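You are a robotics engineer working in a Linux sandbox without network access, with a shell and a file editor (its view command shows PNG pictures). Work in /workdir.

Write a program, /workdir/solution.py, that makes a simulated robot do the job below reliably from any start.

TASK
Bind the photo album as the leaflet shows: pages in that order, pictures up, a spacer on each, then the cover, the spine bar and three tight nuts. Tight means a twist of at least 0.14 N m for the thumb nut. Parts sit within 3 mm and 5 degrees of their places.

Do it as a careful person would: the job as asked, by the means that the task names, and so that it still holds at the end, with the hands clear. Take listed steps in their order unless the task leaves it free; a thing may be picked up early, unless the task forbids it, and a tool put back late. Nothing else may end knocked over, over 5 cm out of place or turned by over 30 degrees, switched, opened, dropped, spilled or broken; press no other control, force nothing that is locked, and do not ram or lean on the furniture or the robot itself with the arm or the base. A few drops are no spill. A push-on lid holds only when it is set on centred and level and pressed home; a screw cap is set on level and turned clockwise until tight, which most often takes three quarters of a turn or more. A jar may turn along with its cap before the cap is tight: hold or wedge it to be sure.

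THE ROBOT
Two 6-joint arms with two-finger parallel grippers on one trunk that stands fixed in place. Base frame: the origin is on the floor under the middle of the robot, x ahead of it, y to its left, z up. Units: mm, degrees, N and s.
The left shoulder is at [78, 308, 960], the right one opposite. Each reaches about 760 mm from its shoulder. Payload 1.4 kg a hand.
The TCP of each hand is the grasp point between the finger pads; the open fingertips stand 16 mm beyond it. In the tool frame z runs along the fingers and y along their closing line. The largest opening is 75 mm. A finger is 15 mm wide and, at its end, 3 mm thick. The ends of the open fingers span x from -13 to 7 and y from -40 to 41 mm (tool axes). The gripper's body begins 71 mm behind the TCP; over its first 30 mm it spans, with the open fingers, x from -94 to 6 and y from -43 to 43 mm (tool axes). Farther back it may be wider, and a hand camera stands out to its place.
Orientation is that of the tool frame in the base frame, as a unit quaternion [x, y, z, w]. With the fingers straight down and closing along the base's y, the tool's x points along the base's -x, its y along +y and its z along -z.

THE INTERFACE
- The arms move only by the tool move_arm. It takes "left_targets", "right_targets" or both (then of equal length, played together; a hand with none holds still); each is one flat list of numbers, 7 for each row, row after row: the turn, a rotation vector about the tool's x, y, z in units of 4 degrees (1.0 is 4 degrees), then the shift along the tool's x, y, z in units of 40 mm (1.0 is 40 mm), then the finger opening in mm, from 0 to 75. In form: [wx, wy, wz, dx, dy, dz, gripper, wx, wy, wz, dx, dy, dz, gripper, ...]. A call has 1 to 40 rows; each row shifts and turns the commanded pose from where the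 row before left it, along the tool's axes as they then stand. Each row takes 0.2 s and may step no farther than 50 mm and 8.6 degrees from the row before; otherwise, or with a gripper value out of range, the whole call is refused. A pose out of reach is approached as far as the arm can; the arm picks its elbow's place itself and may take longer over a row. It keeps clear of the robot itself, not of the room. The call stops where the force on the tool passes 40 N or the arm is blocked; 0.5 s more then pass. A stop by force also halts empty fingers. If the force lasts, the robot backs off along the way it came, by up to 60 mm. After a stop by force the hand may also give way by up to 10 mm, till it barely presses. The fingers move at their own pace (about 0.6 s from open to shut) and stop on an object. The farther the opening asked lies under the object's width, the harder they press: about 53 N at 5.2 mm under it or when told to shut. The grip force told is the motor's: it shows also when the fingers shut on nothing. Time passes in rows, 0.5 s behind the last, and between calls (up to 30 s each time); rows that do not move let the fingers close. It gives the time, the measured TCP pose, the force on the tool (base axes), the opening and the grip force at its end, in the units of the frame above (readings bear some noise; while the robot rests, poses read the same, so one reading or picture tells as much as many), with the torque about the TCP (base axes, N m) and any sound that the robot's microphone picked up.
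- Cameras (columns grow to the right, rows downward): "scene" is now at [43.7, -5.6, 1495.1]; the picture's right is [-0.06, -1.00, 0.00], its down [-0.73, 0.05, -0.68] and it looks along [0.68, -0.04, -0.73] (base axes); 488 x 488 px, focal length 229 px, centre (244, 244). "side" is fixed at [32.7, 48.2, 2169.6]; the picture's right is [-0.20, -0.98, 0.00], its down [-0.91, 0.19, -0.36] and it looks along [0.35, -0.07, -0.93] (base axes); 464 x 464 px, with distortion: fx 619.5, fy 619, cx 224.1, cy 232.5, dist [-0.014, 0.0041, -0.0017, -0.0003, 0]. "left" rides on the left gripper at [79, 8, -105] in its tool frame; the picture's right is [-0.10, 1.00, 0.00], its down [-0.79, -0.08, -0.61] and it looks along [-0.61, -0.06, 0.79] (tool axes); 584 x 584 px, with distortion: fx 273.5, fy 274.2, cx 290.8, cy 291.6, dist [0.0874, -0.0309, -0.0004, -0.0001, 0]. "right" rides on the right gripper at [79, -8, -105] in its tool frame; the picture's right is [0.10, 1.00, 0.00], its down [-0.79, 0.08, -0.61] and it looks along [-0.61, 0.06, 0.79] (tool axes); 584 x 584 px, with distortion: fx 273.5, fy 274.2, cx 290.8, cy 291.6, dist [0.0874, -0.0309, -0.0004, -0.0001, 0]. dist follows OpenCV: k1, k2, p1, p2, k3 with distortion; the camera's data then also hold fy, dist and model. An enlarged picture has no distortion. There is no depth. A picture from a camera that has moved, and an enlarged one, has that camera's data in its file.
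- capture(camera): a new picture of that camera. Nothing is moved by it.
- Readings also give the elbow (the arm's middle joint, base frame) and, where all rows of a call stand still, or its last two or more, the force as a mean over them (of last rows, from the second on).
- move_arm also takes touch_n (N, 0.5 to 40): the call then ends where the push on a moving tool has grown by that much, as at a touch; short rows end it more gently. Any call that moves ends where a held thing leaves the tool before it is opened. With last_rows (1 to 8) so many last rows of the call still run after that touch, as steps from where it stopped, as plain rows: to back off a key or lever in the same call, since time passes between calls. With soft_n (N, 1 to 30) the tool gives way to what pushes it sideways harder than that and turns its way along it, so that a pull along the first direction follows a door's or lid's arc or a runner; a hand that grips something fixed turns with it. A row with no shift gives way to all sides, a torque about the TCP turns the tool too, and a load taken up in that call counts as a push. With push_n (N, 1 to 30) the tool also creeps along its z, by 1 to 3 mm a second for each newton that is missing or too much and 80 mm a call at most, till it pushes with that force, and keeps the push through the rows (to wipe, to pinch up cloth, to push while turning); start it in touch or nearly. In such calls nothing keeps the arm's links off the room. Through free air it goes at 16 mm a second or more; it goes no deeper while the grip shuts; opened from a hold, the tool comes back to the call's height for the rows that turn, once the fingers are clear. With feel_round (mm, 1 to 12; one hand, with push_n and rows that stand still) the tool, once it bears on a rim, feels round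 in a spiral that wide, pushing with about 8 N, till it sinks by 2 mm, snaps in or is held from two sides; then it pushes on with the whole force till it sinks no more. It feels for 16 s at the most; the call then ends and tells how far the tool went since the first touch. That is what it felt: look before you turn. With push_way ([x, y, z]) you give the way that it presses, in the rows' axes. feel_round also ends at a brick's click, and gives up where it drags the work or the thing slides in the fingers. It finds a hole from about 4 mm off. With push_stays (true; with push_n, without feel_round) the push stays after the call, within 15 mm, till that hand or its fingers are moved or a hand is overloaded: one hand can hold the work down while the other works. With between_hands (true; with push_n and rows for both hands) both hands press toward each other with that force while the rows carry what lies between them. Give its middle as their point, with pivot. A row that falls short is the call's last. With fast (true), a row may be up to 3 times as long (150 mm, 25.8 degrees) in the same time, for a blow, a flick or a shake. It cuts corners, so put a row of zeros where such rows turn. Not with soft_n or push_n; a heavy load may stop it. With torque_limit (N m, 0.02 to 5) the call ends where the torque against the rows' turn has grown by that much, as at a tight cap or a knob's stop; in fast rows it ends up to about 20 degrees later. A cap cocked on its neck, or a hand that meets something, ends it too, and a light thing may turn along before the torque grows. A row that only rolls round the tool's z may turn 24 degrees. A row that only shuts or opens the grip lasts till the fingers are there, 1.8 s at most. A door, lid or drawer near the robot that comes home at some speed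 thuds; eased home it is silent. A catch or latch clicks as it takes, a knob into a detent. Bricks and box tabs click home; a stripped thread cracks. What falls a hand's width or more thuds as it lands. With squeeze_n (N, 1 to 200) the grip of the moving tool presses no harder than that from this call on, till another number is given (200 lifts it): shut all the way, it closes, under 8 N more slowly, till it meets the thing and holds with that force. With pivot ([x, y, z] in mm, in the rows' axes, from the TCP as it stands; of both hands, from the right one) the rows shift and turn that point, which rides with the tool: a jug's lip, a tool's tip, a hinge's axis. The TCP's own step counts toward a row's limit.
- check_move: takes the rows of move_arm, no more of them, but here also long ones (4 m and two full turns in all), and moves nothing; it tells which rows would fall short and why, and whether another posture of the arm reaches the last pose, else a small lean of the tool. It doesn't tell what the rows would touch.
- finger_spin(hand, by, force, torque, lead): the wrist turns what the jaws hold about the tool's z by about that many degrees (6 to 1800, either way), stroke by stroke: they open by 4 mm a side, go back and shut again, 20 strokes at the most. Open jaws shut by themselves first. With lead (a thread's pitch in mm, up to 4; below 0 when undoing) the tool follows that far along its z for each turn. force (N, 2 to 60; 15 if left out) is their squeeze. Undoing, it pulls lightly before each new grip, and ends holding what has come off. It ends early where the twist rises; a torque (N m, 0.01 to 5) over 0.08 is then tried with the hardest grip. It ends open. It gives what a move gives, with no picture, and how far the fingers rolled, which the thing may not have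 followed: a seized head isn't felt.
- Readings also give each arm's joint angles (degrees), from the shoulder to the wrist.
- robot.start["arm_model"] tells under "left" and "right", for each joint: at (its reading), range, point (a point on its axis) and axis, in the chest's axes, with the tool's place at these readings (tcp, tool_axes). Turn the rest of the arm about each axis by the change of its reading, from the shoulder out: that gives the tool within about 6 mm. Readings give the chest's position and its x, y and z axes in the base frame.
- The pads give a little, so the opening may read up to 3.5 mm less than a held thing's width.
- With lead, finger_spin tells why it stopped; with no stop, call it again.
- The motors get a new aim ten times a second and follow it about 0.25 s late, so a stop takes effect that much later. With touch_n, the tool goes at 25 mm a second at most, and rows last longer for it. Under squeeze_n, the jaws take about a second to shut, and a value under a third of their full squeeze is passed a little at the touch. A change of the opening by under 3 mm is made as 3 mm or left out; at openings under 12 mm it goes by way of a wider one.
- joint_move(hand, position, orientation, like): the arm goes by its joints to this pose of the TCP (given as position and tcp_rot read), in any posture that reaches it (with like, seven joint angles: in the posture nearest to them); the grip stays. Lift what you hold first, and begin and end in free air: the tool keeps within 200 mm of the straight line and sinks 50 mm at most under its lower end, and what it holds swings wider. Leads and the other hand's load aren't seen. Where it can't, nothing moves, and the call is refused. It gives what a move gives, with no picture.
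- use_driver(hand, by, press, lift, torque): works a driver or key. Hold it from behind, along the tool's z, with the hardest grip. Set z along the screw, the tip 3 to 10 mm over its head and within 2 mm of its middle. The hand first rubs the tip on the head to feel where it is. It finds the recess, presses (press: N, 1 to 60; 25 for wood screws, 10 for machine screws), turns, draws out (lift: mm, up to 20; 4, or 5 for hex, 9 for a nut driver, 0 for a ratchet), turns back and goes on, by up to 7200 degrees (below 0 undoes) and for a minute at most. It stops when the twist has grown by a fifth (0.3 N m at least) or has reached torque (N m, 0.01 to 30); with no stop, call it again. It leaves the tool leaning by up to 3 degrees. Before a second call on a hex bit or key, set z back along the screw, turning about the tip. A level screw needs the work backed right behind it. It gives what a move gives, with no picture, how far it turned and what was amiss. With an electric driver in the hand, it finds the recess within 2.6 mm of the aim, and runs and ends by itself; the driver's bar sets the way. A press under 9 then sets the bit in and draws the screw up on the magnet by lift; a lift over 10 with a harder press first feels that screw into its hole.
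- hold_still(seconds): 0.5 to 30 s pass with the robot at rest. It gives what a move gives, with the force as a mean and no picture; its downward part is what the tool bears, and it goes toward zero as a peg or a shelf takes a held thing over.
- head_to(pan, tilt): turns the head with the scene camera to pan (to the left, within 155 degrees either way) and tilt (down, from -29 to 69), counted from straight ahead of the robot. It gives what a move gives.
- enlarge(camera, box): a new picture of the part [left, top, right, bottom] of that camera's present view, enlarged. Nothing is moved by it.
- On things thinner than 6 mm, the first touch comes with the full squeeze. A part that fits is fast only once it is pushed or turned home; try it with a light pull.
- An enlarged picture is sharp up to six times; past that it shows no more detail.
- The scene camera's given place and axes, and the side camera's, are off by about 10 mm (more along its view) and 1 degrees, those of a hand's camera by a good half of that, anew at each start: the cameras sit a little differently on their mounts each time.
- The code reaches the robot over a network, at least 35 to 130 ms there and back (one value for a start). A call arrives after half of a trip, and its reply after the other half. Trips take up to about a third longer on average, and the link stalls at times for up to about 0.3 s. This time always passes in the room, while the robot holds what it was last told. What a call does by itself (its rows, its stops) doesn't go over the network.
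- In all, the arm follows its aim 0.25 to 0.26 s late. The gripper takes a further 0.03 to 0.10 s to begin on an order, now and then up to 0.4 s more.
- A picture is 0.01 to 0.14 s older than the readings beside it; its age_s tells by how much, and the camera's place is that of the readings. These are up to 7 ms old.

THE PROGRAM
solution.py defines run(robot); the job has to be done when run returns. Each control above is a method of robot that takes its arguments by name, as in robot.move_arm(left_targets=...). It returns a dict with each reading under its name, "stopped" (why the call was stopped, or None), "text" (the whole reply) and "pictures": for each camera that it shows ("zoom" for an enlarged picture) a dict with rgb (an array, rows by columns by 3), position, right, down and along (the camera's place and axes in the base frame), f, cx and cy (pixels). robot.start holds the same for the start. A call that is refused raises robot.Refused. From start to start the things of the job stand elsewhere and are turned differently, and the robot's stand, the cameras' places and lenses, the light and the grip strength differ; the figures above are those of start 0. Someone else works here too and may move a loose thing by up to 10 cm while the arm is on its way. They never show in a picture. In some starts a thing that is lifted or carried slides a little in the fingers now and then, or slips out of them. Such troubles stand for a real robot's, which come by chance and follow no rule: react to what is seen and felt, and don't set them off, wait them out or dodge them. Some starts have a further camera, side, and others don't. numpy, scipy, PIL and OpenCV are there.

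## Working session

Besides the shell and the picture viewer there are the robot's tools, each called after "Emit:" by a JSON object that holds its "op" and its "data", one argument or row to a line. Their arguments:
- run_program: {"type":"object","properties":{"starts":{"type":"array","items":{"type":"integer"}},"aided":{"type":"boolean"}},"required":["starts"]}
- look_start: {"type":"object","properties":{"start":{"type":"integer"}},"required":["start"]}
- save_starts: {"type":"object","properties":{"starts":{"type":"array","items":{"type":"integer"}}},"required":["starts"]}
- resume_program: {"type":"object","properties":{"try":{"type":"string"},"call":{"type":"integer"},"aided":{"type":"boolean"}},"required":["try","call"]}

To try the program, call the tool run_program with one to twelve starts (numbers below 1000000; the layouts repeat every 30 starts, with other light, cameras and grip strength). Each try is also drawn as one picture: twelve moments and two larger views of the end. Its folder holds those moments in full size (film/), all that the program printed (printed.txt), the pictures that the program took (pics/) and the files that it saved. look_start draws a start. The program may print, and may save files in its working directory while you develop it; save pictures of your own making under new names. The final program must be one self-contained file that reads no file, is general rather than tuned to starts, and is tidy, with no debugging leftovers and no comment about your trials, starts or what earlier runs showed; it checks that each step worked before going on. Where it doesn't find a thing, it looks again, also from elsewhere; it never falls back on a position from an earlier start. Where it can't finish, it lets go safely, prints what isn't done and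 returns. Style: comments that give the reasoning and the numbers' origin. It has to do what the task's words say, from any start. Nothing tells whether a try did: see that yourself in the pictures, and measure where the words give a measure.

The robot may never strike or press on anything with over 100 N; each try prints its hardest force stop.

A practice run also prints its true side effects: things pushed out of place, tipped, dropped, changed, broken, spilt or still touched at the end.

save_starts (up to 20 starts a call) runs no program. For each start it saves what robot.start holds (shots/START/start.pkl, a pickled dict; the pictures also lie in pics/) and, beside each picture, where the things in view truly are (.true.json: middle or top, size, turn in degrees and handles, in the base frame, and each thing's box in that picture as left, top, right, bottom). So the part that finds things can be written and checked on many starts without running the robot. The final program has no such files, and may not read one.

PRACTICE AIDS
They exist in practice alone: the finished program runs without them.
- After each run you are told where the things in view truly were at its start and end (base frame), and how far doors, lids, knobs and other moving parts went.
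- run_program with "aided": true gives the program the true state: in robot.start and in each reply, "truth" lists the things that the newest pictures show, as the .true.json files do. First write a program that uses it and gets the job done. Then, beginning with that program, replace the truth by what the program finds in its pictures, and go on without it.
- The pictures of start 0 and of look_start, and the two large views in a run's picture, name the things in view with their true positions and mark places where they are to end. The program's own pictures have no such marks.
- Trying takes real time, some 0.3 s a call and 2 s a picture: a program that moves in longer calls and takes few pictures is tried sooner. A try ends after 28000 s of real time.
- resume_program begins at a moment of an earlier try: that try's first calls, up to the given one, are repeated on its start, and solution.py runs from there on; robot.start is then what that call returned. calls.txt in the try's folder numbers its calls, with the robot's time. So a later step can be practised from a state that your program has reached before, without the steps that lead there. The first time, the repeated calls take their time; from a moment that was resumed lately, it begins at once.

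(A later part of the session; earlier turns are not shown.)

```bash
cd /workdir; cat src/f_bench.py src/g_survey.py
```

```text
# ---------------------------------------------------------------- the bench

SEEN = 0.3      # a fit to a thing that is there finds more than this share of its edges, and chance less


class Camera:
    def __init__(self, robot, name):
        self.robot, self.name = robot, name
        self.lens = View(robot.start['pictures'][name], np.eye(4))

    def view(self, T, points=None, margin=15.0):
        """A new picture from the pose T; with points, enlarged to show them and `margin` mm around."""
        if points is None:
            return View(self.robot.capture(camera=self.name)['pictures'][self.name], T)
        size, points = self.lens.size, apply(inv(T), np.atleast_2d(points))
        pad = (margin * self.lens.f[0] / np.linalg.norm(points, axis=1))[:, None]
        u = self.lens.px(points)
        low, high = np.clip((u - pad).min(0), 0, size), np.clip((u + pad).max(0), 0, size)
        half = max((high - low).max() / 2, size / 14)
        middle = np.clip((low + high) / 2, half, size - half)
        box = [float(v) for v in (*(middle - half), *(middle + half))]
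        return View(self.robot.enlarge(camera=self.name, box=box)['pictures']['zoom'], T)


class Bench:
    """The robot and all that it knows of the things before it."""

    def __init__(self, robot):
        self.robot = robot
        self.left, self.right = self.arms = Arm(robot, 'left'), Arm(robot, 'right')
        self.cameras = {name: Camera(robot, name) for name in ('scene', 'left', 'right')}
        self.head = np.eye(4)      # the scene camera's pose; the head keeps still between surveys
        self.fixtures = {}         # what stays where it is, by name
        self.parts = []            # what is to be moved
        self.stack = []            # the parts that are on the posts, from the bottom up
        self.mounted = {}          # the nuts that are on the posts, by the post's number
        self.marks = {}            # the things by which a hand's camera tells where it is

    def other(self, arm):
        return self.right if arm is self.left else self.left

    @property
    def height(self):
        """The top of the stack at the posts."""
        return sum(part.thickness for part in self.stack)

    @property
    def loose_nuts(self):
        return [part for part in self.parts if part.shape is NUT and part not in self.mounted.values()]

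    def things(self, but=()):
        return [part.thing for part in (*self.fixtures.values(), *self.parts) if part not in but]

    # ---- looking

    def look(self, arm=None, points=None, margin=15.0):
        """A view of an arm's camera, or of the scene camera, that knows what may be in its way."""
        if arm:
            arm.refresh()
            view = self.cameras[arm.side].view(arm.hand @ arm.mount, points, margin)
        else:
            view = self.cameras['scene'].view(self.head, points, margin)
        view.screens = self.things()
        view.balls = np.vstack([one.balls(seen_by_own=one is arm) for one in self.arms])
        return view

    def fix(self, arm, view, trust=1.0, slack=0.0):
        """Learns from the marks in a view of the arm's camera where the hand truly is; tells whether it could."""
        hand, spread, marks = arm.hand, arm.doubt() + slack, list(self.marks.values())
        view.screens = self.things(but=marks)
        fit = align([view], [mark.thing for mark in marks], hand[:3, 3], spread, rounds=1 + (spread[3, 3] > 2) + (spread[0, 0] > 1))
        log('  fix', arm.side, round(fit.quality, 2), offset(hand, inv(fit.move) @ hand), np.diag(fit.spread) ** .5)  # dev
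        dump('fix', view, [(m.shape, fit.move @ m.T) for m in marks])  # dev
        if fit.quality > 0.4:
            arm.learn(inv(fit.move) @ hand, fit.spread / trust ** 2)
            carry([view], arm.hand @ inv(hand))
        view.screens = self.things()
        return fit.quality > 0.4

    def locate(self, views, parts, spread, centre=None, rounds=1, loose=False):
        """Corrects the poses of parts, as one rigid body, if the views show them; gives the fit's quality.

        A loose part may have slid or been shifted: unless it fits well, it is sought four times as far off too."""
        for view in views:
            view.screens = self.things(but=parts)
        things = [part.thing for part in parts]
        centre = np.mean([part.middle for part in parts], 0) if centre is None else centre
        fit = align(views, things, centre, spread, rounds)
        if loose and fit.quality < 0.65:
            farther = align(views, things, centre, 16 * spread, rounds + 2)
            if farther.quality > fit.quality + 0.1: log('  FARTHER', fit.quality, farther.quality)  # dev
            fit = farther if farther.quality > fit.quality + 0.1 else fit
        log('  locate', parts[0].name, np.array(fit.qualities), offset(shift(*centre), fit.move @ shift(*centre)), np.diag(fit.spread) ** .5)  # dev
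        for view in views: dump('loc', view, [(p.shape, fit.move @ p.T) for p in parts])  # dev
        if fit.quality > SEEN:
            for part in parts:
                part.T = fit.move @ part.T
            for arm in self.arms:
                if arm.held in parts:
                    arm.take(arm.held)
        return fit.quality

    # ---- moving

    def surroundings(self, arm, but=()):
        """Gives a function that tells how far the arm, at given joint angles, keeps from everything."""
        boxes = [(inv(T), spans) for shape, T in self.things([arm.held, *but]) for spans in shape.boxes]
        frames, spans = map(np.array, zip(*boxes))
        other = self.other(arm).balls()
        load = apply(arm.held.in_hand, arm.held.shape.skin()) if arm.held not in (None, *but) else np.zeros((0, 3))

        def clearance(q, opening=None):
            balls = np.vstack([arm.balls(q, opening), np.c_[apply(arm.links(q)[0], load), np.ones(len(load))]])
            P = balls[:, :3] @ frames[:, :3, :3].transpose(0, 2, 1) + frames[:, None, :3, 3]
            outside = np.maximum(spans[:, None, :, 0] - P, P - spans[:, None, :, 1])
            to_boxes = np.linalg.norm(np.maximum(outside, 0), axis=2) + np.minimum(outside.max(2), 0)
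            to_arm = cdist(other[:, :3], balls[:, :3]) - other[:, 3:] - 10
            return (np.minimum(to_boxes.min(0), to_arm.min(0)) - balls[:, 3]).min()

        return clearance

    def route(self, arm, goal):
        """A short path of joint angles to a goal that keeps 25 mm from everything, except near its ends."""
        clearance = self.surroundings(arm)
        ends = [(q, clearance(q)) for q in (arm.goal, goal)]

        def distance(a, b):      # roughly how far any point of the hand travels, in mm
            return np.linalg.norm((a - b) * (9, 9, 7, 4, 4, 2.5))

        def spare(q):
            return clearance(q) - min(25, *(c - 1 + 0.1 * distance(q, end) for end, c in ends))

        def free(a, b):
            s = 0.0
            while s < 1:
                room = spare(a + s * (b - a))
                if room < 0:
                    return False
                s += max(room, 8) / max(distance(a, b), 1)
            return True

        random = np.random.default_rng(0)
        low, high = arm.chain.low + 4, arm.chain.high - 4
        paths = [[arm.goal, goal]]
        for _ in range(1500):
            shares = np.sort(random.uniform(size=random.integers(1, 3)))
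            vias = [arm.goal + s * (goal - arm.goal) + random.normal(size=6) * random.uniform(3, 30) for s in shares]
            paths.append([arm.goal, *np.clip(vias, low, high), goal])
        for path in sorted(paths, key=lambda path: sum(map(distance, path, path[1:]))):
            if all(spare(q) > 0 for q in path[1:-1]) and all(map(free, path, path[1:])):
                return path[1:]
        raise Trouble(f'the {arm.side} arm finds no free way')

    def travel(self, arm, goal):
        """Brings the hand round all things to a pose, or the arm to given joint angles."""
        goal = arm.posture(goal) if np.ndim(goal) == 2 else np.asarray(goal, float)
        if arm.margin(goal) < 0:
            raise Trouble(f'the {arm.side} arm cannot reach far enough')
        arm.follow(self.route(arm, goal))

    def park(self, arm):
        """Takes an arm out of the scene camera's view of the table."""
        if abs(arm.goal - arm.parked).max() > 1:
            self.travel(arm, arm.parked)


# ---------------------------------------------------------------- the survey

def find_jig(bench, pan, tilt):
    """Turns the head and founds the world's frame on the jig; tells whether it was found."""
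    bench.robot.head_to(pan=pan, tilt=tilt)
    camera, claimed = bench.cameras['scene'], camera_pose(bench.robot.capture(camera='scene')['pictures']['scene'])
    tiles = [camera.view(claimed, (410, y, 750), 270) for y in (-360, 40, 440)]
    pattern = flat_pattern(((-130, 11.5), (-85.5, 85.5)), ((-137, 20.6), (-94.6, 94.6)))
    # The jig's top is sought on several levels round that of a work table, 780 mm over the floor.
    found = [search(tiles, pattern, z, (250, -350), (750, 350), np.arange(-20, 21, 2.0))[0] for z in range(740, 821, 20)]
    head = inv(max(found, key=lambda item: item[0])[1]) @ claimed
    view = camera.view(head, JIG.skin())
    fit = align([view], [(JIG, np.eye(4))], (-60, 0, 0), doubt(1.2, (12, 6, 15)), rounds=2)
    log('jig', [round(float(f[0]), 2) for f in found], round(fit.quality, 2))  # dev
    if fit.quality < 0.55:
        return False
    bench.head = inv(fit.move) @ head
    # The robot stands level as the jig does; only the camera's claimed place and heading are used.
    base = pose(p=bench.head[:3, 3]) @ turn(z=heading(bench.head @ inv(claimed))) @ pose(p=-claimed[:3, 3])
    for arm in bench.arms:
        arm.base = base
    bench.fixtures = {name: Part(name, shape, T) for name, shape, T in (
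        ('jig', JIG, np.eye(4)), ('room', ROOM, np.eye(4)), ('trunk', TRUNK, base))}
    bench.marks = {'jig': bench.fixtures['jig']}
    return True


def table_views(bench):
    return [bench.look(points=apply(bench.left.base, (410, y, 750)), margin=270) for y in (-360, 40, 440)]


def tint(view, points):
    """The mean colour of a view at these points, on a logarithmic scale."""
    return np.median(sample(view.log, view.px(points)), axis=0)


def strip_poses(tiles, levels, low, high, headings):
    """The poses of the upper faces of all that looks like a strip on these levels, the most like one first."""
    def pierced(T):      # the gaps between the strips have their outline too, but no holes
        view = max(tiles, key=lambda view: -abs(view.px(T[:3, 3]) - view.size / 2).max())
        holes = apply(T, POSTS)
        return np.linalg.norm(tint(view, holes) - tint(view, np.vstack([holes + d * T[:3, 1] for d in (-8, 8)])))

    pattern, poses = flat_pattern(((-11, 11), (-85, 85))), []
    found = [item for z in levels for item in search(tiles, pattern, z, low, high, headings)[:30]]
    for _, T in sorted(found, key=lambda item: -item[0] * min(pierced(item[1]), 0.5)):
        if all(gap(T, other)[0] > 30 for other in poses):
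            poses.append(T)
    return poses


def find_strips(bench, tiles):
    """The six spacers and the spine bar on their rails, or None."""
    poses = strip_poses(tiles, [RAILS + 3], (-300, 100), (150, 650), np.arange(-120, -59, 2.0))[:7]
    strips = [Part('spacer', SPACER, T @ shift(z=-3)) for T in sorted(poses, key=lambda T: T[1, 3])]
    view = bench.look(points=np.vstack([strip.skin for strip in strips]))
    # Brass is far poorer in blue than the spacers' card.
    bar = max(strips, key=lambda strip: tint(view, apply(strip.T, POSTS / 2 + (5, 0, 3))) @ (1, 0, -1))
    bar.name, bar.shape = 'spine bar', BAR
    if len(strips) < 7 or min(bench.locate([view], [strip], doubt((0.1, 0.1, 1), (2, 2, 0.2))) for strip in strips) < 0.4:
        return None
    middle = np.mean([strip.middle for strip in strips], 0)
    bench.fixtures['rails'] = Part('rails', STRIP_RACK, shift(*middle[:2]) @ turn(z=heading(bar.T) + 90))
    return strips


def find_sheets(bench, tiles):
    """The seven sheets that stand in their rack, each with the colour of its upper edge, or None."""
    slots = [shift(y=k * SLOT_PITCH) for k in range(-3, 4)]
    comb = flat_pattern(*[((-85, 85), (slot[1, 3] - 2.5, slot[1, 3] + 2.5)) for slot in slots])
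    found = search(tiles, comb, PAGE_TOPS, (-300, -600), (150, -100), np.arange(-30, 31, 2.0))
    view = bench.look(points=apply(found[0][1], PAGE_RACK.skin() * (1, 1.3, 1) + (0, 0, 50)), margin=40)
    # The comb fits nearly as well one slot aside, but then one of its sheets is not there.
    racks = []
    for _, T in found[:3]:
        bench.parts = [Part('page', PAGE, T @ slot @ STANDING) for slot in slots]
        bench.locate([view], bench.parts, doubt((0.3, 0.3, 1), (3, 3, 0.5)))
        qualities = [bench.locate([view], [sheet], doubt((1, 0.1, 0.3), (1, 1, 0.2))) for sheet in bench.parts]
        racks.append((min(qualities), T, bench.parts))
    quality, rack, sheets = max(racks, key=lambda item: item[0])
    if quality < 0.35:
        return None
    bench.fixtures['rack'] = Part('rack', PAGE_RACK, rack)
    for sheet in sheets:
        sheet.colour = tint(view, apply(sheet.T, np.linspace((-126, -80, 5), (-126, 80, 5), 40)))
    cover = min(sheets, key=lambda sheet: sheet.colour.mean())
    cover.name, cover.shape = 'cover', COVER
    log([(s.name, s.colour) for s in sheets])  # dev
    dump('rack', view, [s.thing for s in sheets])  # dev
    return sheets


def find_nuts(bench, tiles):
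    """All that looks like a nut on the table, the most like one first."""
    X = level(TABLE + 10, (-334, -600), (150, 620), 2.0)
    image, shown = redraw(tiles, X)
    arms = np.vstack([arm.balls() for arm in bench.arms])
    covered = hidden(X.reshape(-1, 3), tiles[0].eye, bench.things(), arms).reshape(shown.shape)
    shown &= ~ndimage.binary_dilation(covered)
    # In green less blue, wood lies 0.5 over the table and brass, even in the shade, 0.7 to 1.5.
    yellow = image @ (0, 1, -1)
    brass = np.clip((yellow - np.median(yellow[shown])) / 0.4 - 1, 0, 1) * shown
    score = ndimage.gaussian_filter(brass, 2.5) - 2 * ndimage.gaussian_filter(brass, 10)
    peaks = np.argwhere((score == ndimage.maximum_filter(score, 9)) & (score > 0.15))
    log('nuts', [(X[tuple(p)][:2], round(score[tuple(p)], 2)) for p in sorted(peaks, key=lambda p: -score[tuple(p)])])  # dev
    return [Part('nut', NUT, shift(*X[i, j, :2], TABLE)) for i, j in sorted(peaks, key=lambda p: -score[tuple(p)])]


def read_leaflet(bench, pages):
    """The pages in the order of the leaflet's steps, or None."""
    def on_panels(*points):
        return PANELS[:, None] + np.c_[points, np.zeros(len(points))]

    drawn, blank = on_panels((25, 40), (50, 48), (75, 38), (50, 22)), on_panels((5, 55), (8, 10), (95, 10), (96, 60))
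    view = bench.look(points=[(x, y, z) for x, z in ((40, TABLE), (380, 230)) for y in (-380, 380)], margin=0)
    light = cv2.GaussianBlur(view.log.mean(2), (0, 0), 1.5)
    # The leaflet stands where each of its twelve drawings is darker than the paper round it.
    places = np.array(list(itertools.product(range(30, 300, 6), range(-250, 251, 6), [TABLE + 2])))
    found = []
    for angle in range(-30, 31, 2):
        dark, bright = (sample(light, view.px(apply(turn(z=angle) @ PROPPED, points) + places[:, None, None]))
                        for points in (drawn, blank))
        score = np.tanh(3 * (bright.min(2) - dark.mean(2))).mean(1)
        found.append((score.max(), shift(*places[score.argmax()]) @ turn(z=angle) @ PROPPED))
    score, T = max(found, key=lambda item: item[0])
    leaflet = bench.fixtures['leaflet'] = Part('leaflet', LEAFLET, T)
    view = bench.look(points=apply(T, LEAFLET.skin()))
    if score < 0.5 or bench.locate([view], [leaflet], doubt((0.2, 0.5, 1.5), (4, 4, 0.5)), rounds=2) < 0.4:
        return None
    # Steps 2 to 7 each add a page, whose colour shows left and right of its photo.
    rims = on_panels(*np.linspace((17.5, 38), (25, 49.5), 8), *np.linspace((75, 33), (82, 44), 8))
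    printed = [tint(view, apply(leaflet.T, rims[k])) - tint(view, apply(leaflet.T, blank[k])) for k in range(1, 7)]

    def hues(colours):      # free of brightness and of the light's own colour
        colours = np.array(colours) - np.mean(colours, axis=0)
        colours -= colours.mean(1, keepdims=True)
        return colours / colours.std()

    misfit = cdist(hues(printed), hues([page.colour for page in pages]))
    steps, order = linear_sum_assignment(misfit ** 2)
    log('leaflet', round(score, 2), leaflet.T[:3, 3], round(heading(leaflet.T)) + 90, order, misfit[steps, order], np.sort(misfit, 1)[:, 1])  # dev
    return [pages[k] for k in order] if misfit[steps, order].max() < 1 else None


def clear_view(bench):
    """Parks each arm as far aside as the room allows, and gives the views of the table."""
    for arm in bench.arms:
        clearance = bench.surroundings(arm)
        arm.parked = max((aside(swing) for swing in range(45, 19, -5)), key=lambda q: min(clearance(q, 75), 45))
        bench.park(arm)
    return table_views(bench)


def survey(bench):
    """Finds the jig and the parts, and gives these in the order in which they go on the posts."""
    for arm in bench.arms:
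        arm.follow([arm.parked])
    for pan, tilt in ((0, 55), (12, 48), (-12, 60)):
        bench.parts = []
        tiles = find_jig(bench, pan, tilt) and clear_view(bench)
        strips = tiles and find_strips(bench, tiles)
        sheets = strips and find_sheets(bench, tiles)
        pages = sheets and read_leaflet(bench, [sheet for sheet in sheets if sheet.shape is PAGE])
        if pages:
            bench.parts = strips + sheets
            spacers = [strip for strip in strips if strip.shape is SPACER]
            last = [part for shape in (COVER, BAR) for part in bench.parts if part.shape is shape]
            return [*itertools.chain(*zip(pages, spacers)), *last]
    raise Trouble('the jig, the parts or the leaflet cannot be made out')


def seat_camera(bench, arm):
    """Measures by the outline of its own fingers how the camera sits on the hand; tells whether it could."""
    view = bench.look(arm, apply(arm.hand, (0, 0, -10)), margin=55)
    view.T, view.screens, view.balls = arm.mount, [], view.balls[:0]
    fit = align([view], [(finger_shape(arm.opening), np.eye(4))], arm.mount[:3, 3], doubt(0.6, 6), rounds=2)
    log('mount', arm.side, round(fit.quality, 2), offset(arm.mount, inv(fit.move) @ arm.mount))  # dev
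    dump('fingers', view, [(finger_shape(arm.opening), fit.move)])  # dev
    if fit.quality > 0.5:
        arm.mount = inv(fit.move) @ arm.mount
    return fit.quality > 0.5


def calibrate(bench, arm):
    """Begins to learn the arm's errors, by looking at the jig from three sides."""
    high = [(35, 30, (-140, 70, 190)), (30, 35, (-110, 70, 200)), (35, 10, (-140, 10, 180))]
    low = [(35, 60, (-60, 110, 130)), (40, 25, (-150, 40, 110)), (40, 40, (-130, 90, 120))]
    seated, fixes = False, 0
    while fixes < 3:
        # Before its first fix the hand may be 40 mm off: it stays high, and the picture is not enlarged.
        viewpoints = low if fixes else high
        if not viewpoints:
            raise Trouble(f'the {arm.side} camera does not make out its fingers and the jig')
        lean, swing, (x, y, z) = viewpoints.pop(0)
        q = arm.posture(shift(x, y * arm.sign, z) @ turn(z=-swing * arm.sign) @ leaning(lean))
        if arm.margin(q) > 2:
            bench.travel(arm, q)
            seated = seated or seat_camera(bench, arm)
            if seated and (fixes or bench.fix(arm, bench.look(arm), trust=0.15)):
                fixes += bench.fix(arm, bench.look(arm, JIG.skin(), margin=20))
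    bench.park(arm)


def spot_nuts(bench, views, arm=None):
    """Adds to the parts what looks like a nut in these views and still does so when it is enlarged."""
    for nut in find_nuts(bench, views)[:6]:
        known = [part for part in bench.parts if part.shape is NUT]
        if len(known) < 3 and all(gap(nut.T, other.T)[0] > 18 for other in known):
            view = bench.look(arm, nut.middle, margin=30)
            if bench.locate([view], [nut], doubt(0.01, (3, 3, 0.1)), rounds=2) > 0.35:
                bench.parts.append(nut)
    return sum(part.shape is NUT for part in bench.parts)


def seek_nuts(bench):
    """Finds the loose nuts anew; the hands look where the head cannot, as under the album."""
    bench.parts = [part for part in bench.parts if part not in bench.loose_nuts]
    found = spot_nuts(bench, table_views(bench))
    for arm, lean, swing, at in ((bench.left, 35, -20, (-165, 20, 25)), (bench.right, 35, 20, (-165, -20, 25)),
                                 (bench.left, 45, -60, (20, 110, 110))):
        hand = shift(*at) @ turn(z=swing) @ leaning(lean)
        if found < 3 and arm.margin(arm.posture(hand)) > 0:
            bench.travel(arm, hand)
            view = bench.look(arm)
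            bench.fix(arm, view)
            found = spot_nuts(bench, [view], arm)
            bench.park(arm)
    log('NUTS', [part.T[:3, 3] for part in bench.parts if part.shape is NUT])  # dev
    if found < 3:
        raise Trouble(f'only {found} of the three nuts can be found')


def seek_part(bench, part):
    """Finds a part anew: a sheet in its slot, a strip anywhere on the rails or on the table."""
    poses = [part.home]
    if part.shape in STRIPS:
        others = [other for other in bench.parts if other.shape in STRIPS and other is not part]
        found = strip_poses(table_views(bench), np.add((RAILS, TABLE), part.thickness), (-334, -600), (200, 650), np.arange(-180, 0, 2.0))
        poses = [T @ shift(z=-part.thickness) for T in found if all(gap(T, other.T)[0] > 20 for other in others)][:5]
    for part.T in poses:
        view = bench.look(points=part.skin, margin=30)
        if bench.locate([view], [part], doubt((0.5, 0.5, 1.5), (3, 3, 0.5)), rounds=2) > 0.55:
            return
    part.T = part.home
    raise Trouble(f'the {part.name} cannot be found where a hand could take it')
```

```bash
cd /workdir; cat src/h_stack.py src/j_run.py
```

```text
# ---------------------------------------------------------------- stacking
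# The left hand puts all parts on the posts. From the front no hand gets low enough, as the wrist
# would meet the robot's base plate; so it comes from the left and holds a sheet by its side edge.
# The right hand draws each sheet from the rack by its fore-edge and hands it over.

FORE_EDGE = shift(-121, -50, 2.5) @ turn(z=-26) @ axes(X_AXIS, UP)
MEETING = shift(600, 0, 1080) @ turn(z=46)      # in the base frame; both arms are far from their limits


class Way(NamedTuple):
    """How a part goes down the posts: the hand's pose on it, its own slant, and the opening that lets it go."""
    grip: np.ndarray
    slant: np.ndarray
    opening: float
    retreat: np.ndarray      # the hand's last move, in the tool's axes

    def at(self, height):
        """The part's pose with its lowest hole at this height."""
        return shift(z=height - apply(self.slant, POSTS)[:, 2].min()) @ self.slant


def ways(part):
    """The ways to hold a part, the plainest first; a slant spares the arm, but narrows the holes."""
    if part.shape in STRIPS:
        # By the long edges, with the fingertips between the rails. The holes are 1.3 mm wider than the
        # posts, and half of that is left at a slant of 10 degrees for a spacer and of 5 for the bar.
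        rolls = [(0, 0), (0, 5), (4, 7), (8, 8), (10, 10)] if part.shape is SPACER else [(0, 0), (5, 1), (10, 2), (13, 3), (15, 4)]
        return [Way(shift(0, -24, part.thickness + 8) @ turn(z=90) @ turn(x=roll) @ leaning(lean),
                    turn(y=-slant) @ turn(z=180), 33, shift(z=-45)) for roll, slant in rolls for lean in (35, 42)]
    slants = [(0, 2), (4, 2), (4, 3), (6, 3.5)] + [(9, 3.5), (12, 4)] * (part.shape is PAGE)
    return [Way(shift(x, 77, 2.5) @ turn(z=swing) @ axes(X_AXIS, -UP), turn(x=roll) @ turn(y=tilt), 14, shift(z=-35))
            for tilt, roll in slants for x in (-35, -24) for swing in (-66, -72, -78)]


def best_way(bench, part):
    """The plainest way that keeps the left arm well within its limits and off the things round it."""
    arm = bench.left
    clearance = bench.surroundings(arm, but=[part])

    def merit(way):
        low = way.at(np.clip(bench.height + 12, 25, TIP - 9)) @ way.grip
        q = arm.posture(low)
        postures = [q] + [arm.solve(T, q) for T in (way.at(TIP + 28) @ way.grip, low @ way.retreat)]
        tight = [q]
        if part.shape in STRIPS:
            tight.append(arm.posture(part.T @ way.grip))
            postures += [tight[1], arm.posture(shift(z=50) @ part.T @ way.grip)]
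        ease = min(AMPLE, *map(arm.ease, postures))
        return ease if ease < 0 else min(ease, *(clearance(q, way.opening) + 6 for q in tight))

    way = max(ways(part), key=merit)
    log('way', part.name, way.grip[:3, 3], rotvec(inv(turn(z=90) @ leaning(0))[:3, :3] @ way.grip[:3, :3]) if part.shape in STRIPS else round(heading(way.grip)), rotvec((way.slant @ turn(z=180 * (part.shape in STRIPS)))[:3, :3]), round(merit(way), 1))  # dev
    return way


def grasp(arm, part, grip, approach, squeeze):
    """Brings the open fingers along a straight approach to their place on a part, and shuts them."""
    target = part.T @ grip
    target = shift(z=max(TABLE - apply(target, (4, 0, 16))[2], 0)) @ target      # the fingertips stay over the table
    near = shift(*approach * 0.55) @ target
    arm.line(near)
    arm.home_in(near, within=1.5)
    arm.line(target, step=8)
    arm.home_in(target, within=1.2)
    log('at grasp', offset(target, arm.hand), arm.force)  # dev
    arm.shut(squeeze)
    log('shut', arm.opening, arm.reply[arm.side + '_grip_force'], offset(target, arm.hand), arm.force)  # dev
    if not arm.grips(part):
        raise Trouble(f'the {arm.side} hand has missed the {part.name}')


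def fetch(bench, arm, part, grip):
    """Takes a sheet out of the rack, or a strip off the rails."""
    sheet = part.shape not in STRIPS
    approach = -50 * (part.T @ grip)[:3, 2] if sheet else 50 * UP
    arm.grip = 26.0 if sheet else 37.0      # well clear of the part and of its neighbours
    neighbours = [other for other in bench.parts if other not in bench.stack and gap(other.T, part.T)[0] < 100]
    bench.travel(arm, shift(*approach) @ part.T @ grip)
    view = bench.look(arm, part.skin, margin=40)
    bench.locate([view], neighbours, arm.doubt() + doubt(0.5, 3), centre=arm.hand[:3, 3], rounds=2)
    if bench.locate([view], [part], doubt(0.4, 1), loose=True) < (0.22 if sheet else 0.45):
        raise Trouble(f'the {part.name} is not where it was')
    # A sheet hangs far out of the fingers and needs their full grip; a strip of card would buckle under it.
    grasp(arm, part, grip, approach, 200 if sheet else 15)
    arm.take(part)
    if sheet:
        # Up past the dividers, then swung forward in its own plane till it is over the other sheets' tabs.
        swung = part.T @ motion(np.r_[0, 0, -40, 0, 0, 0], grip[:3, 3])
        rise = PAGE_TOPS + 35 - apply(swung, part.shape.skin())[:, 2].min()
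        arm.line(shift(-30, 0, 70) @ arm.hand, shift(-60, 0, rise) @ swung @ inv(part.in_hand), step=10)
    else:
        arm.line(shift(*approach) @ arm.hand, step=10)
    log('lifted', arm.opening, arm.force)  # dev


def hand_over(bench, part):
    """Passes a sheet from the right hand to the left one, each finding it in a picture first."""
    giver, taker, grip = bench.right, bench.left, part.way.grip
    bench.travel(giver, giver.base @ MEETING @ inv(part.in_hand))
    scene = bench.look(points=part.skin, margin=30)
    bench.locate([scene], [part], giver.doubt() + doubt((1, 1, 3), 3), centre=giver.hand[:3, 3], rounds=3, loose=True)
    approach = -50 * (part.T @ grip)[:3, 2]
    taker.grip = 30.0
    bench.travel(taker, shift(*approach) @ part.T @ grip)
    giver.refresh()
    own = bench.look(taker, part.skin, margin=10)
    if bench.locate([own], [part], taker.doubt() + doubt(0.4, 2), centre=taker.hand[:3, 3], rounds=2, loose=True) < SEEN:
        raise Trouble(f'the left camera does not make out the {part.name}')
    grasp(taker, part, grip, approach, 200)
    taker.take(part)
    giver.open(30)
    taker.refresh()
    giver.line(giver.hand @ shift(z=-50))
    bench.park(giver)


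def measure(bench, arm, spread):
    """Measures the held part against the jig, with the hand's camera and the head's at once."""
    part = arm.held
    own = bench.look(arm, np.vstack([JIG.skin(), part.skin]), margin=5)
    bench.fix(arm, own)
    scene = bench.look(points=part.skin, margin=25)
    if bench.locate([own, scene], [part], spread, centre=arm.hand[:3, 3], rounds=2, loose=True) < SEEN:
        raise Trouble(f'the {part.name} cannot be made out in the hand')


def on_posts(part):
    """Whether all three holes are round posts, below their chamfers."""
    holes = apply(part.T, POSTS)
    return -5 < holes[:, 2].max() < TIP - 2.5 and cdist(holes[:, :2], POSTS[:, :2]).min(1).max() < 3.5


def work_in(arm, part):
    """Bears lightly on the posts' tips and steers the holes over them until all three have sunk in.

    The arm gives about 4 mm to a newton, so an aim 5 mm too deep is a light push, under which the
    part still slides on the tips. The aim wanders a little, as the measurement may be 0.5 mm off."""
    push = np.zeros(6)
    arm.rebase()
    for k in range(16):
        heights = apply(part.T, POSTS)[:, 2]
        log('   in', k, offset(part.way.at(heights.min()), part.T), heights, arm.force)  # dev
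        if heights.max() < TIP - 4:
            return
        place = part.way.at(min(heights.min(), TIP) - 5)
        wander = 0.25 * np.sqrt(k) * np.array([0, 0, 0, np.cos(2.4 * k), np.sin(2.4 * k), 0])
        if k:
            push += (offset(part.T, place) + wander) * (0, 0, 0.7, 0.9, 0.9, 0)
            push = np.clip(push, -8, 8) * (1, 1, 0.9, 1, 1, 1)
        arm.line(motion(push, place[:3, 3]) @ place @ inv(part.in_hand), step=20)


def thread(bench, part):
    """Brings the part in the left hand down over the posts and lets it go."""
    arm, way = bench.left, part.way

    def hand(height):
        return way.at(height) @ inv(part.in_hand)

    def report(tag):  # dev
        log(tag, 'holes', (apply(part.T, POSTS) - apply(way.at(0), POSTS) * (1, 1, 0)).ravel(), 'F', arm.force, 'q', arm.q.round(), 'open', arm.opening)  # dev

    bench.travel(arm, hand(TIP + 28))
    measure(bench, arm, doubt(1.5, 3))
    report('high')  # dev
    for _ in range(3):
        # On a steady way down no joint turns back, so their friction keeps its sense.
        for height in (16, 8):
            arm.rebase()
            arm.line(hand(TIP + height), step=20)
        measure(bench, arm, doubt(0.4, 1))
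        report('hover')  # dev
        if apply(part.T, POSTS)[:, 2].min() > TIP + 5:
            arm.rebase()
            arm.line(hand(TIP + 3), step=20)
        work_in(arm, part)
        measure(bench, arm, doubt(1, 2))
        report('seen')  # dev
        if on_posts(part):
            break
        arm.line(shift(z=20) @ arm.hand, hand(TIP + 25), step=6)
    else:
        raise Trouble(f'the {part.name} does not go on the posts')
    # The part is let go as low as the fingers and the arm allow, and slides down the rest.
    clearance, height = bench.surroundings(arm, but=[part]), apply(part.T, POSTS)[:, 2].min()
    while height > bench.height + 4:
        q = arm.solve(hand(height - 2))
        if min(arm.margin(q), arm.margin(arm.solve(hand(height - 2) @ way.retreat))) < 2 or clearance(q, way.opening) < 2:
            break
        height -= 2
    arm.line(hand(height), step=7)
    report('low %d' % height)  # dev
    arm.open(way.opening)
    part.T = shift(z=bench.height)
    arm.line(arm.hand @ way.retreat, step=8)


def press_home(bench, part):
    """Pushes a part that hangs on the posts down, with the shut fingers between the posts on its high side."""
    spot = max(apply(part.T, POSTS[::2] / 2 + part.thickness * UP), key=lambda point: point[2])
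    reach = best_reach(bench, bench.arms, part, spot, [SCREWING])
    if reach.merit < 0:
        raise Trouble(f'the {part.name} hangs on the posts')
    arm = reach.arm
    arm.grip = 0.0
    bench.travel(arm, reach.posture)
    bench.fix(arm, bench.look(arm, JIG.skin()))
    for height in (spot[2] + 10, bench.height - 12, spot[2] + 45):      # 12 mm too deep is a push of about 3 N
        arm.line(shift(*spot[:2], height) @ turn(z=reach.angle) @ SCREWING, step=6)
    bench.park(arm)


def see_home(bench, part):
    """Makes sure that the part lies flat on the stack, and counts it to that."""
    for margin in (25, 40, 15):
        part.T = shift(z=bench.height)
        view = bench.look(points=part.skin, margin=margin)
        if bench.locate([view], [part], doubt((2, 2, 0.4), (0.4, 0.4, 4)), centre=part.T[:3, 3], rounds=2, loose=True) > 0.4:
            log('placed', part.name, apply(part.T, POSTS)[:, 2] - bench.height)  # dev
            # From above, heights are measured within 4 mm; a part jams only with one end 10 mm high or more.
            if apply(part.T, POSTS)[:, 2].max() < bench.height + 6:
                part.T = shift(z=bench.height)
                return bench.stack.append(part)
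            press_home(bench, part)
    part.T = part.home
    raise Trouble(f'the {part.name} does not lie on the stack')


def stack(bench, part, again):
    """Puts a part on the posts; after a mishap it goes on from wherever the part then is."""
    left, right = bench.arms
    if part not in (left.held, right.held) and not on_posts(part):
        if again:
            seek_part(bench, part)
        part.way = best_way(bench, part)
        if part.shape in STRIPS:
            fetch(bench, left, part, part.way.grip)
        else:
            fetch(bench, right, part, FORE_EDGE)
    if right.held:
        hand_over(bench, part)
    if left.held:
        thread(bench, part)
    bench.park(left)
    see_home(bench, part)
    if part.shape is BAR:      # the album now hides the jig, and its own edges give way as it is clamped
        bench.marks = {k: Part('post', POST_END, shift(*post + bench.height * UP)) for k, post in enumerate(POSTS)}

# ---------------------------------------------------------------- the job

def back_off(bench, arm):
    """Draws a hand out from among the things: a load straight up, and empty fingers the way they came."""
    if not arm.held:
        arm.open(max(arm.opening, 26 if arm.opening < 10 else ASTRIDE))
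    clearance, way = bench.surroundings(arm), UP if arm.held else -arm.hand[:3, 2]
    for _ in range(8):
        farther = shift(*20 * way) @ arm.hand
        if clearance(arm.goal) > 20 or arm.margin(arm.solve(farther)) < 1:
            break
        arm.line(farther, step=8)


def lay_down(bench, arm):
    """Lays what a hand holds on a free part of the table, as flat as the arm allows."""
    part, clearance = arm.held, bench.surroundings(arm)
    grip = inv(part.in_hand)
    level_axis = unit(np.cross(UP, grip[:3, 2]))
    for tilt, x, y, angle in itertools.product((0, 25, 45), (-240, -290, -190), range(-150, 301, 75), range(-180, 180, 30)):
        T = turn(z=angle) @ turn(*tilt * level_axis)
        T = shift(x, y) @ shift(*-apply(T, part.shape.skin()).mean(0) * (1, 1, 0)) @ T
        lowest = apply(T, np.vstack([part.shape.skin(), apply(grip, (4, 0, 16))]))[:, 2].min()
        hand = shift(z=TABLE + 4 - lowest) @ T @ grip
        q = arm.posture(hand)
        if arm.margin(q) > 3 and clearance(q) > 0 and arm.trace([shift(z=40) @ hand], q):
            bench.travel(arm, arm.solve(shift(z=40) @ hand, q))
            arm.line(shift(z=-4) @ hand, step=8)
            break
    arm.open(arm.opening + 10)
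    back_off(bench, arm)


def withdraw(bench, keep=()):
    """After a mishap: draws the hands clear and parks them; a hand with a part of a shape to keep only backs off."""
    for arm in sorted(bench.arms, key=lambda arm: arm.held is not None):
        if arm.held in bench.mounted.values():
            arm.held = None
        if abs(arm.goal - arm.parked).max() > 1 or arm.held:
            back_off(bench, arm)
        if arm.held and arm.held.shape not in keep:
            lay_down(bench, arm)
        if not arm.held:
            bench.park(arm)


def persist(bench, step):
    """Does step(again); after a mishap the hands draw back and it is taken up again, three times at most."""
    for attempt in range(4):
        try:
            if attempt:
                withdraw(bench, keep=(PAGE, COVER, *STRIPS))
            return step(attempt > 0)
        except Trouble as trouble:
            log('TROUBLE', traceback.format_exc())  # dev
            dump('trouble', bench.look())  # dev
            if attempt == 3:
                raise
            print(f'Trying again: {trouble}.')


def bind(bench, to_do):
    """Does the job, and strikes from the list what is done."""
    order = survey(bench)
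    to_do[:1] = [f'{part.name} ({k + 1} of {len(order)} parts)' for k, part in enumerate(order)]
    for arm in bench.arms:
        persist(bench, lambda again: calibrate(bench, arm))
    checkpoint('ready', bench, order)  # dev
    try:
        persist(bench, lambda again: clear_nuts(bench))
    except Trouble as trouble:
        print(f'Going on, though {trouble}.')
        withdraw(bench)
    checkpoint('p0', bench, order)  # dev
    for part in order:
        log('=== PART', len(bench.stack), part.name, 'clock', bench.left.reply['clock'], 'call', _CALLS[0])  # dev
        persist(bench, functools.partial(stack, bench, part))
        checkpoint('p%d' % len(bench.stack), bench, order)  # dev
        to_do.pop(0)
    # As each nut presses the stack together further, all are tried once more at the end.
    for k in (0, 1, 2, 0, 1, 2):
        log('=== NUT', k, 'clock', bench.left.reply['clock'], 'call', _CALLS[0])  # dev
        persist(bench, functools.partial(fasten, bench, k))
        checkpoint('n%d' % (7 - len(to_do)), bench, order)  # dev
        to_do.pop(0)
    dump('end', bench.look(points=JIG.skin(), margin=30), [p.thing for p in bench.mounted.values()])  # dev


def run(robot):
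    bench = Bench(robot)
    to_do = ['all parts', *(f'{what} the {which} nut' for what in ('screwing on', 'checking') for which in ('right', 'middle', 'left'))]
    try:
        bind(bench, to_do)
        print('The album is bound.')
    except (Trouble, robot.Refused) as trouble:
        print(f'Giving up, as {trouble}. Not done: {", ".join(to_do)}.')
        if bench.fixtures:
            with contextlib.suppress(Trouble):
                withdraw(bench)
```

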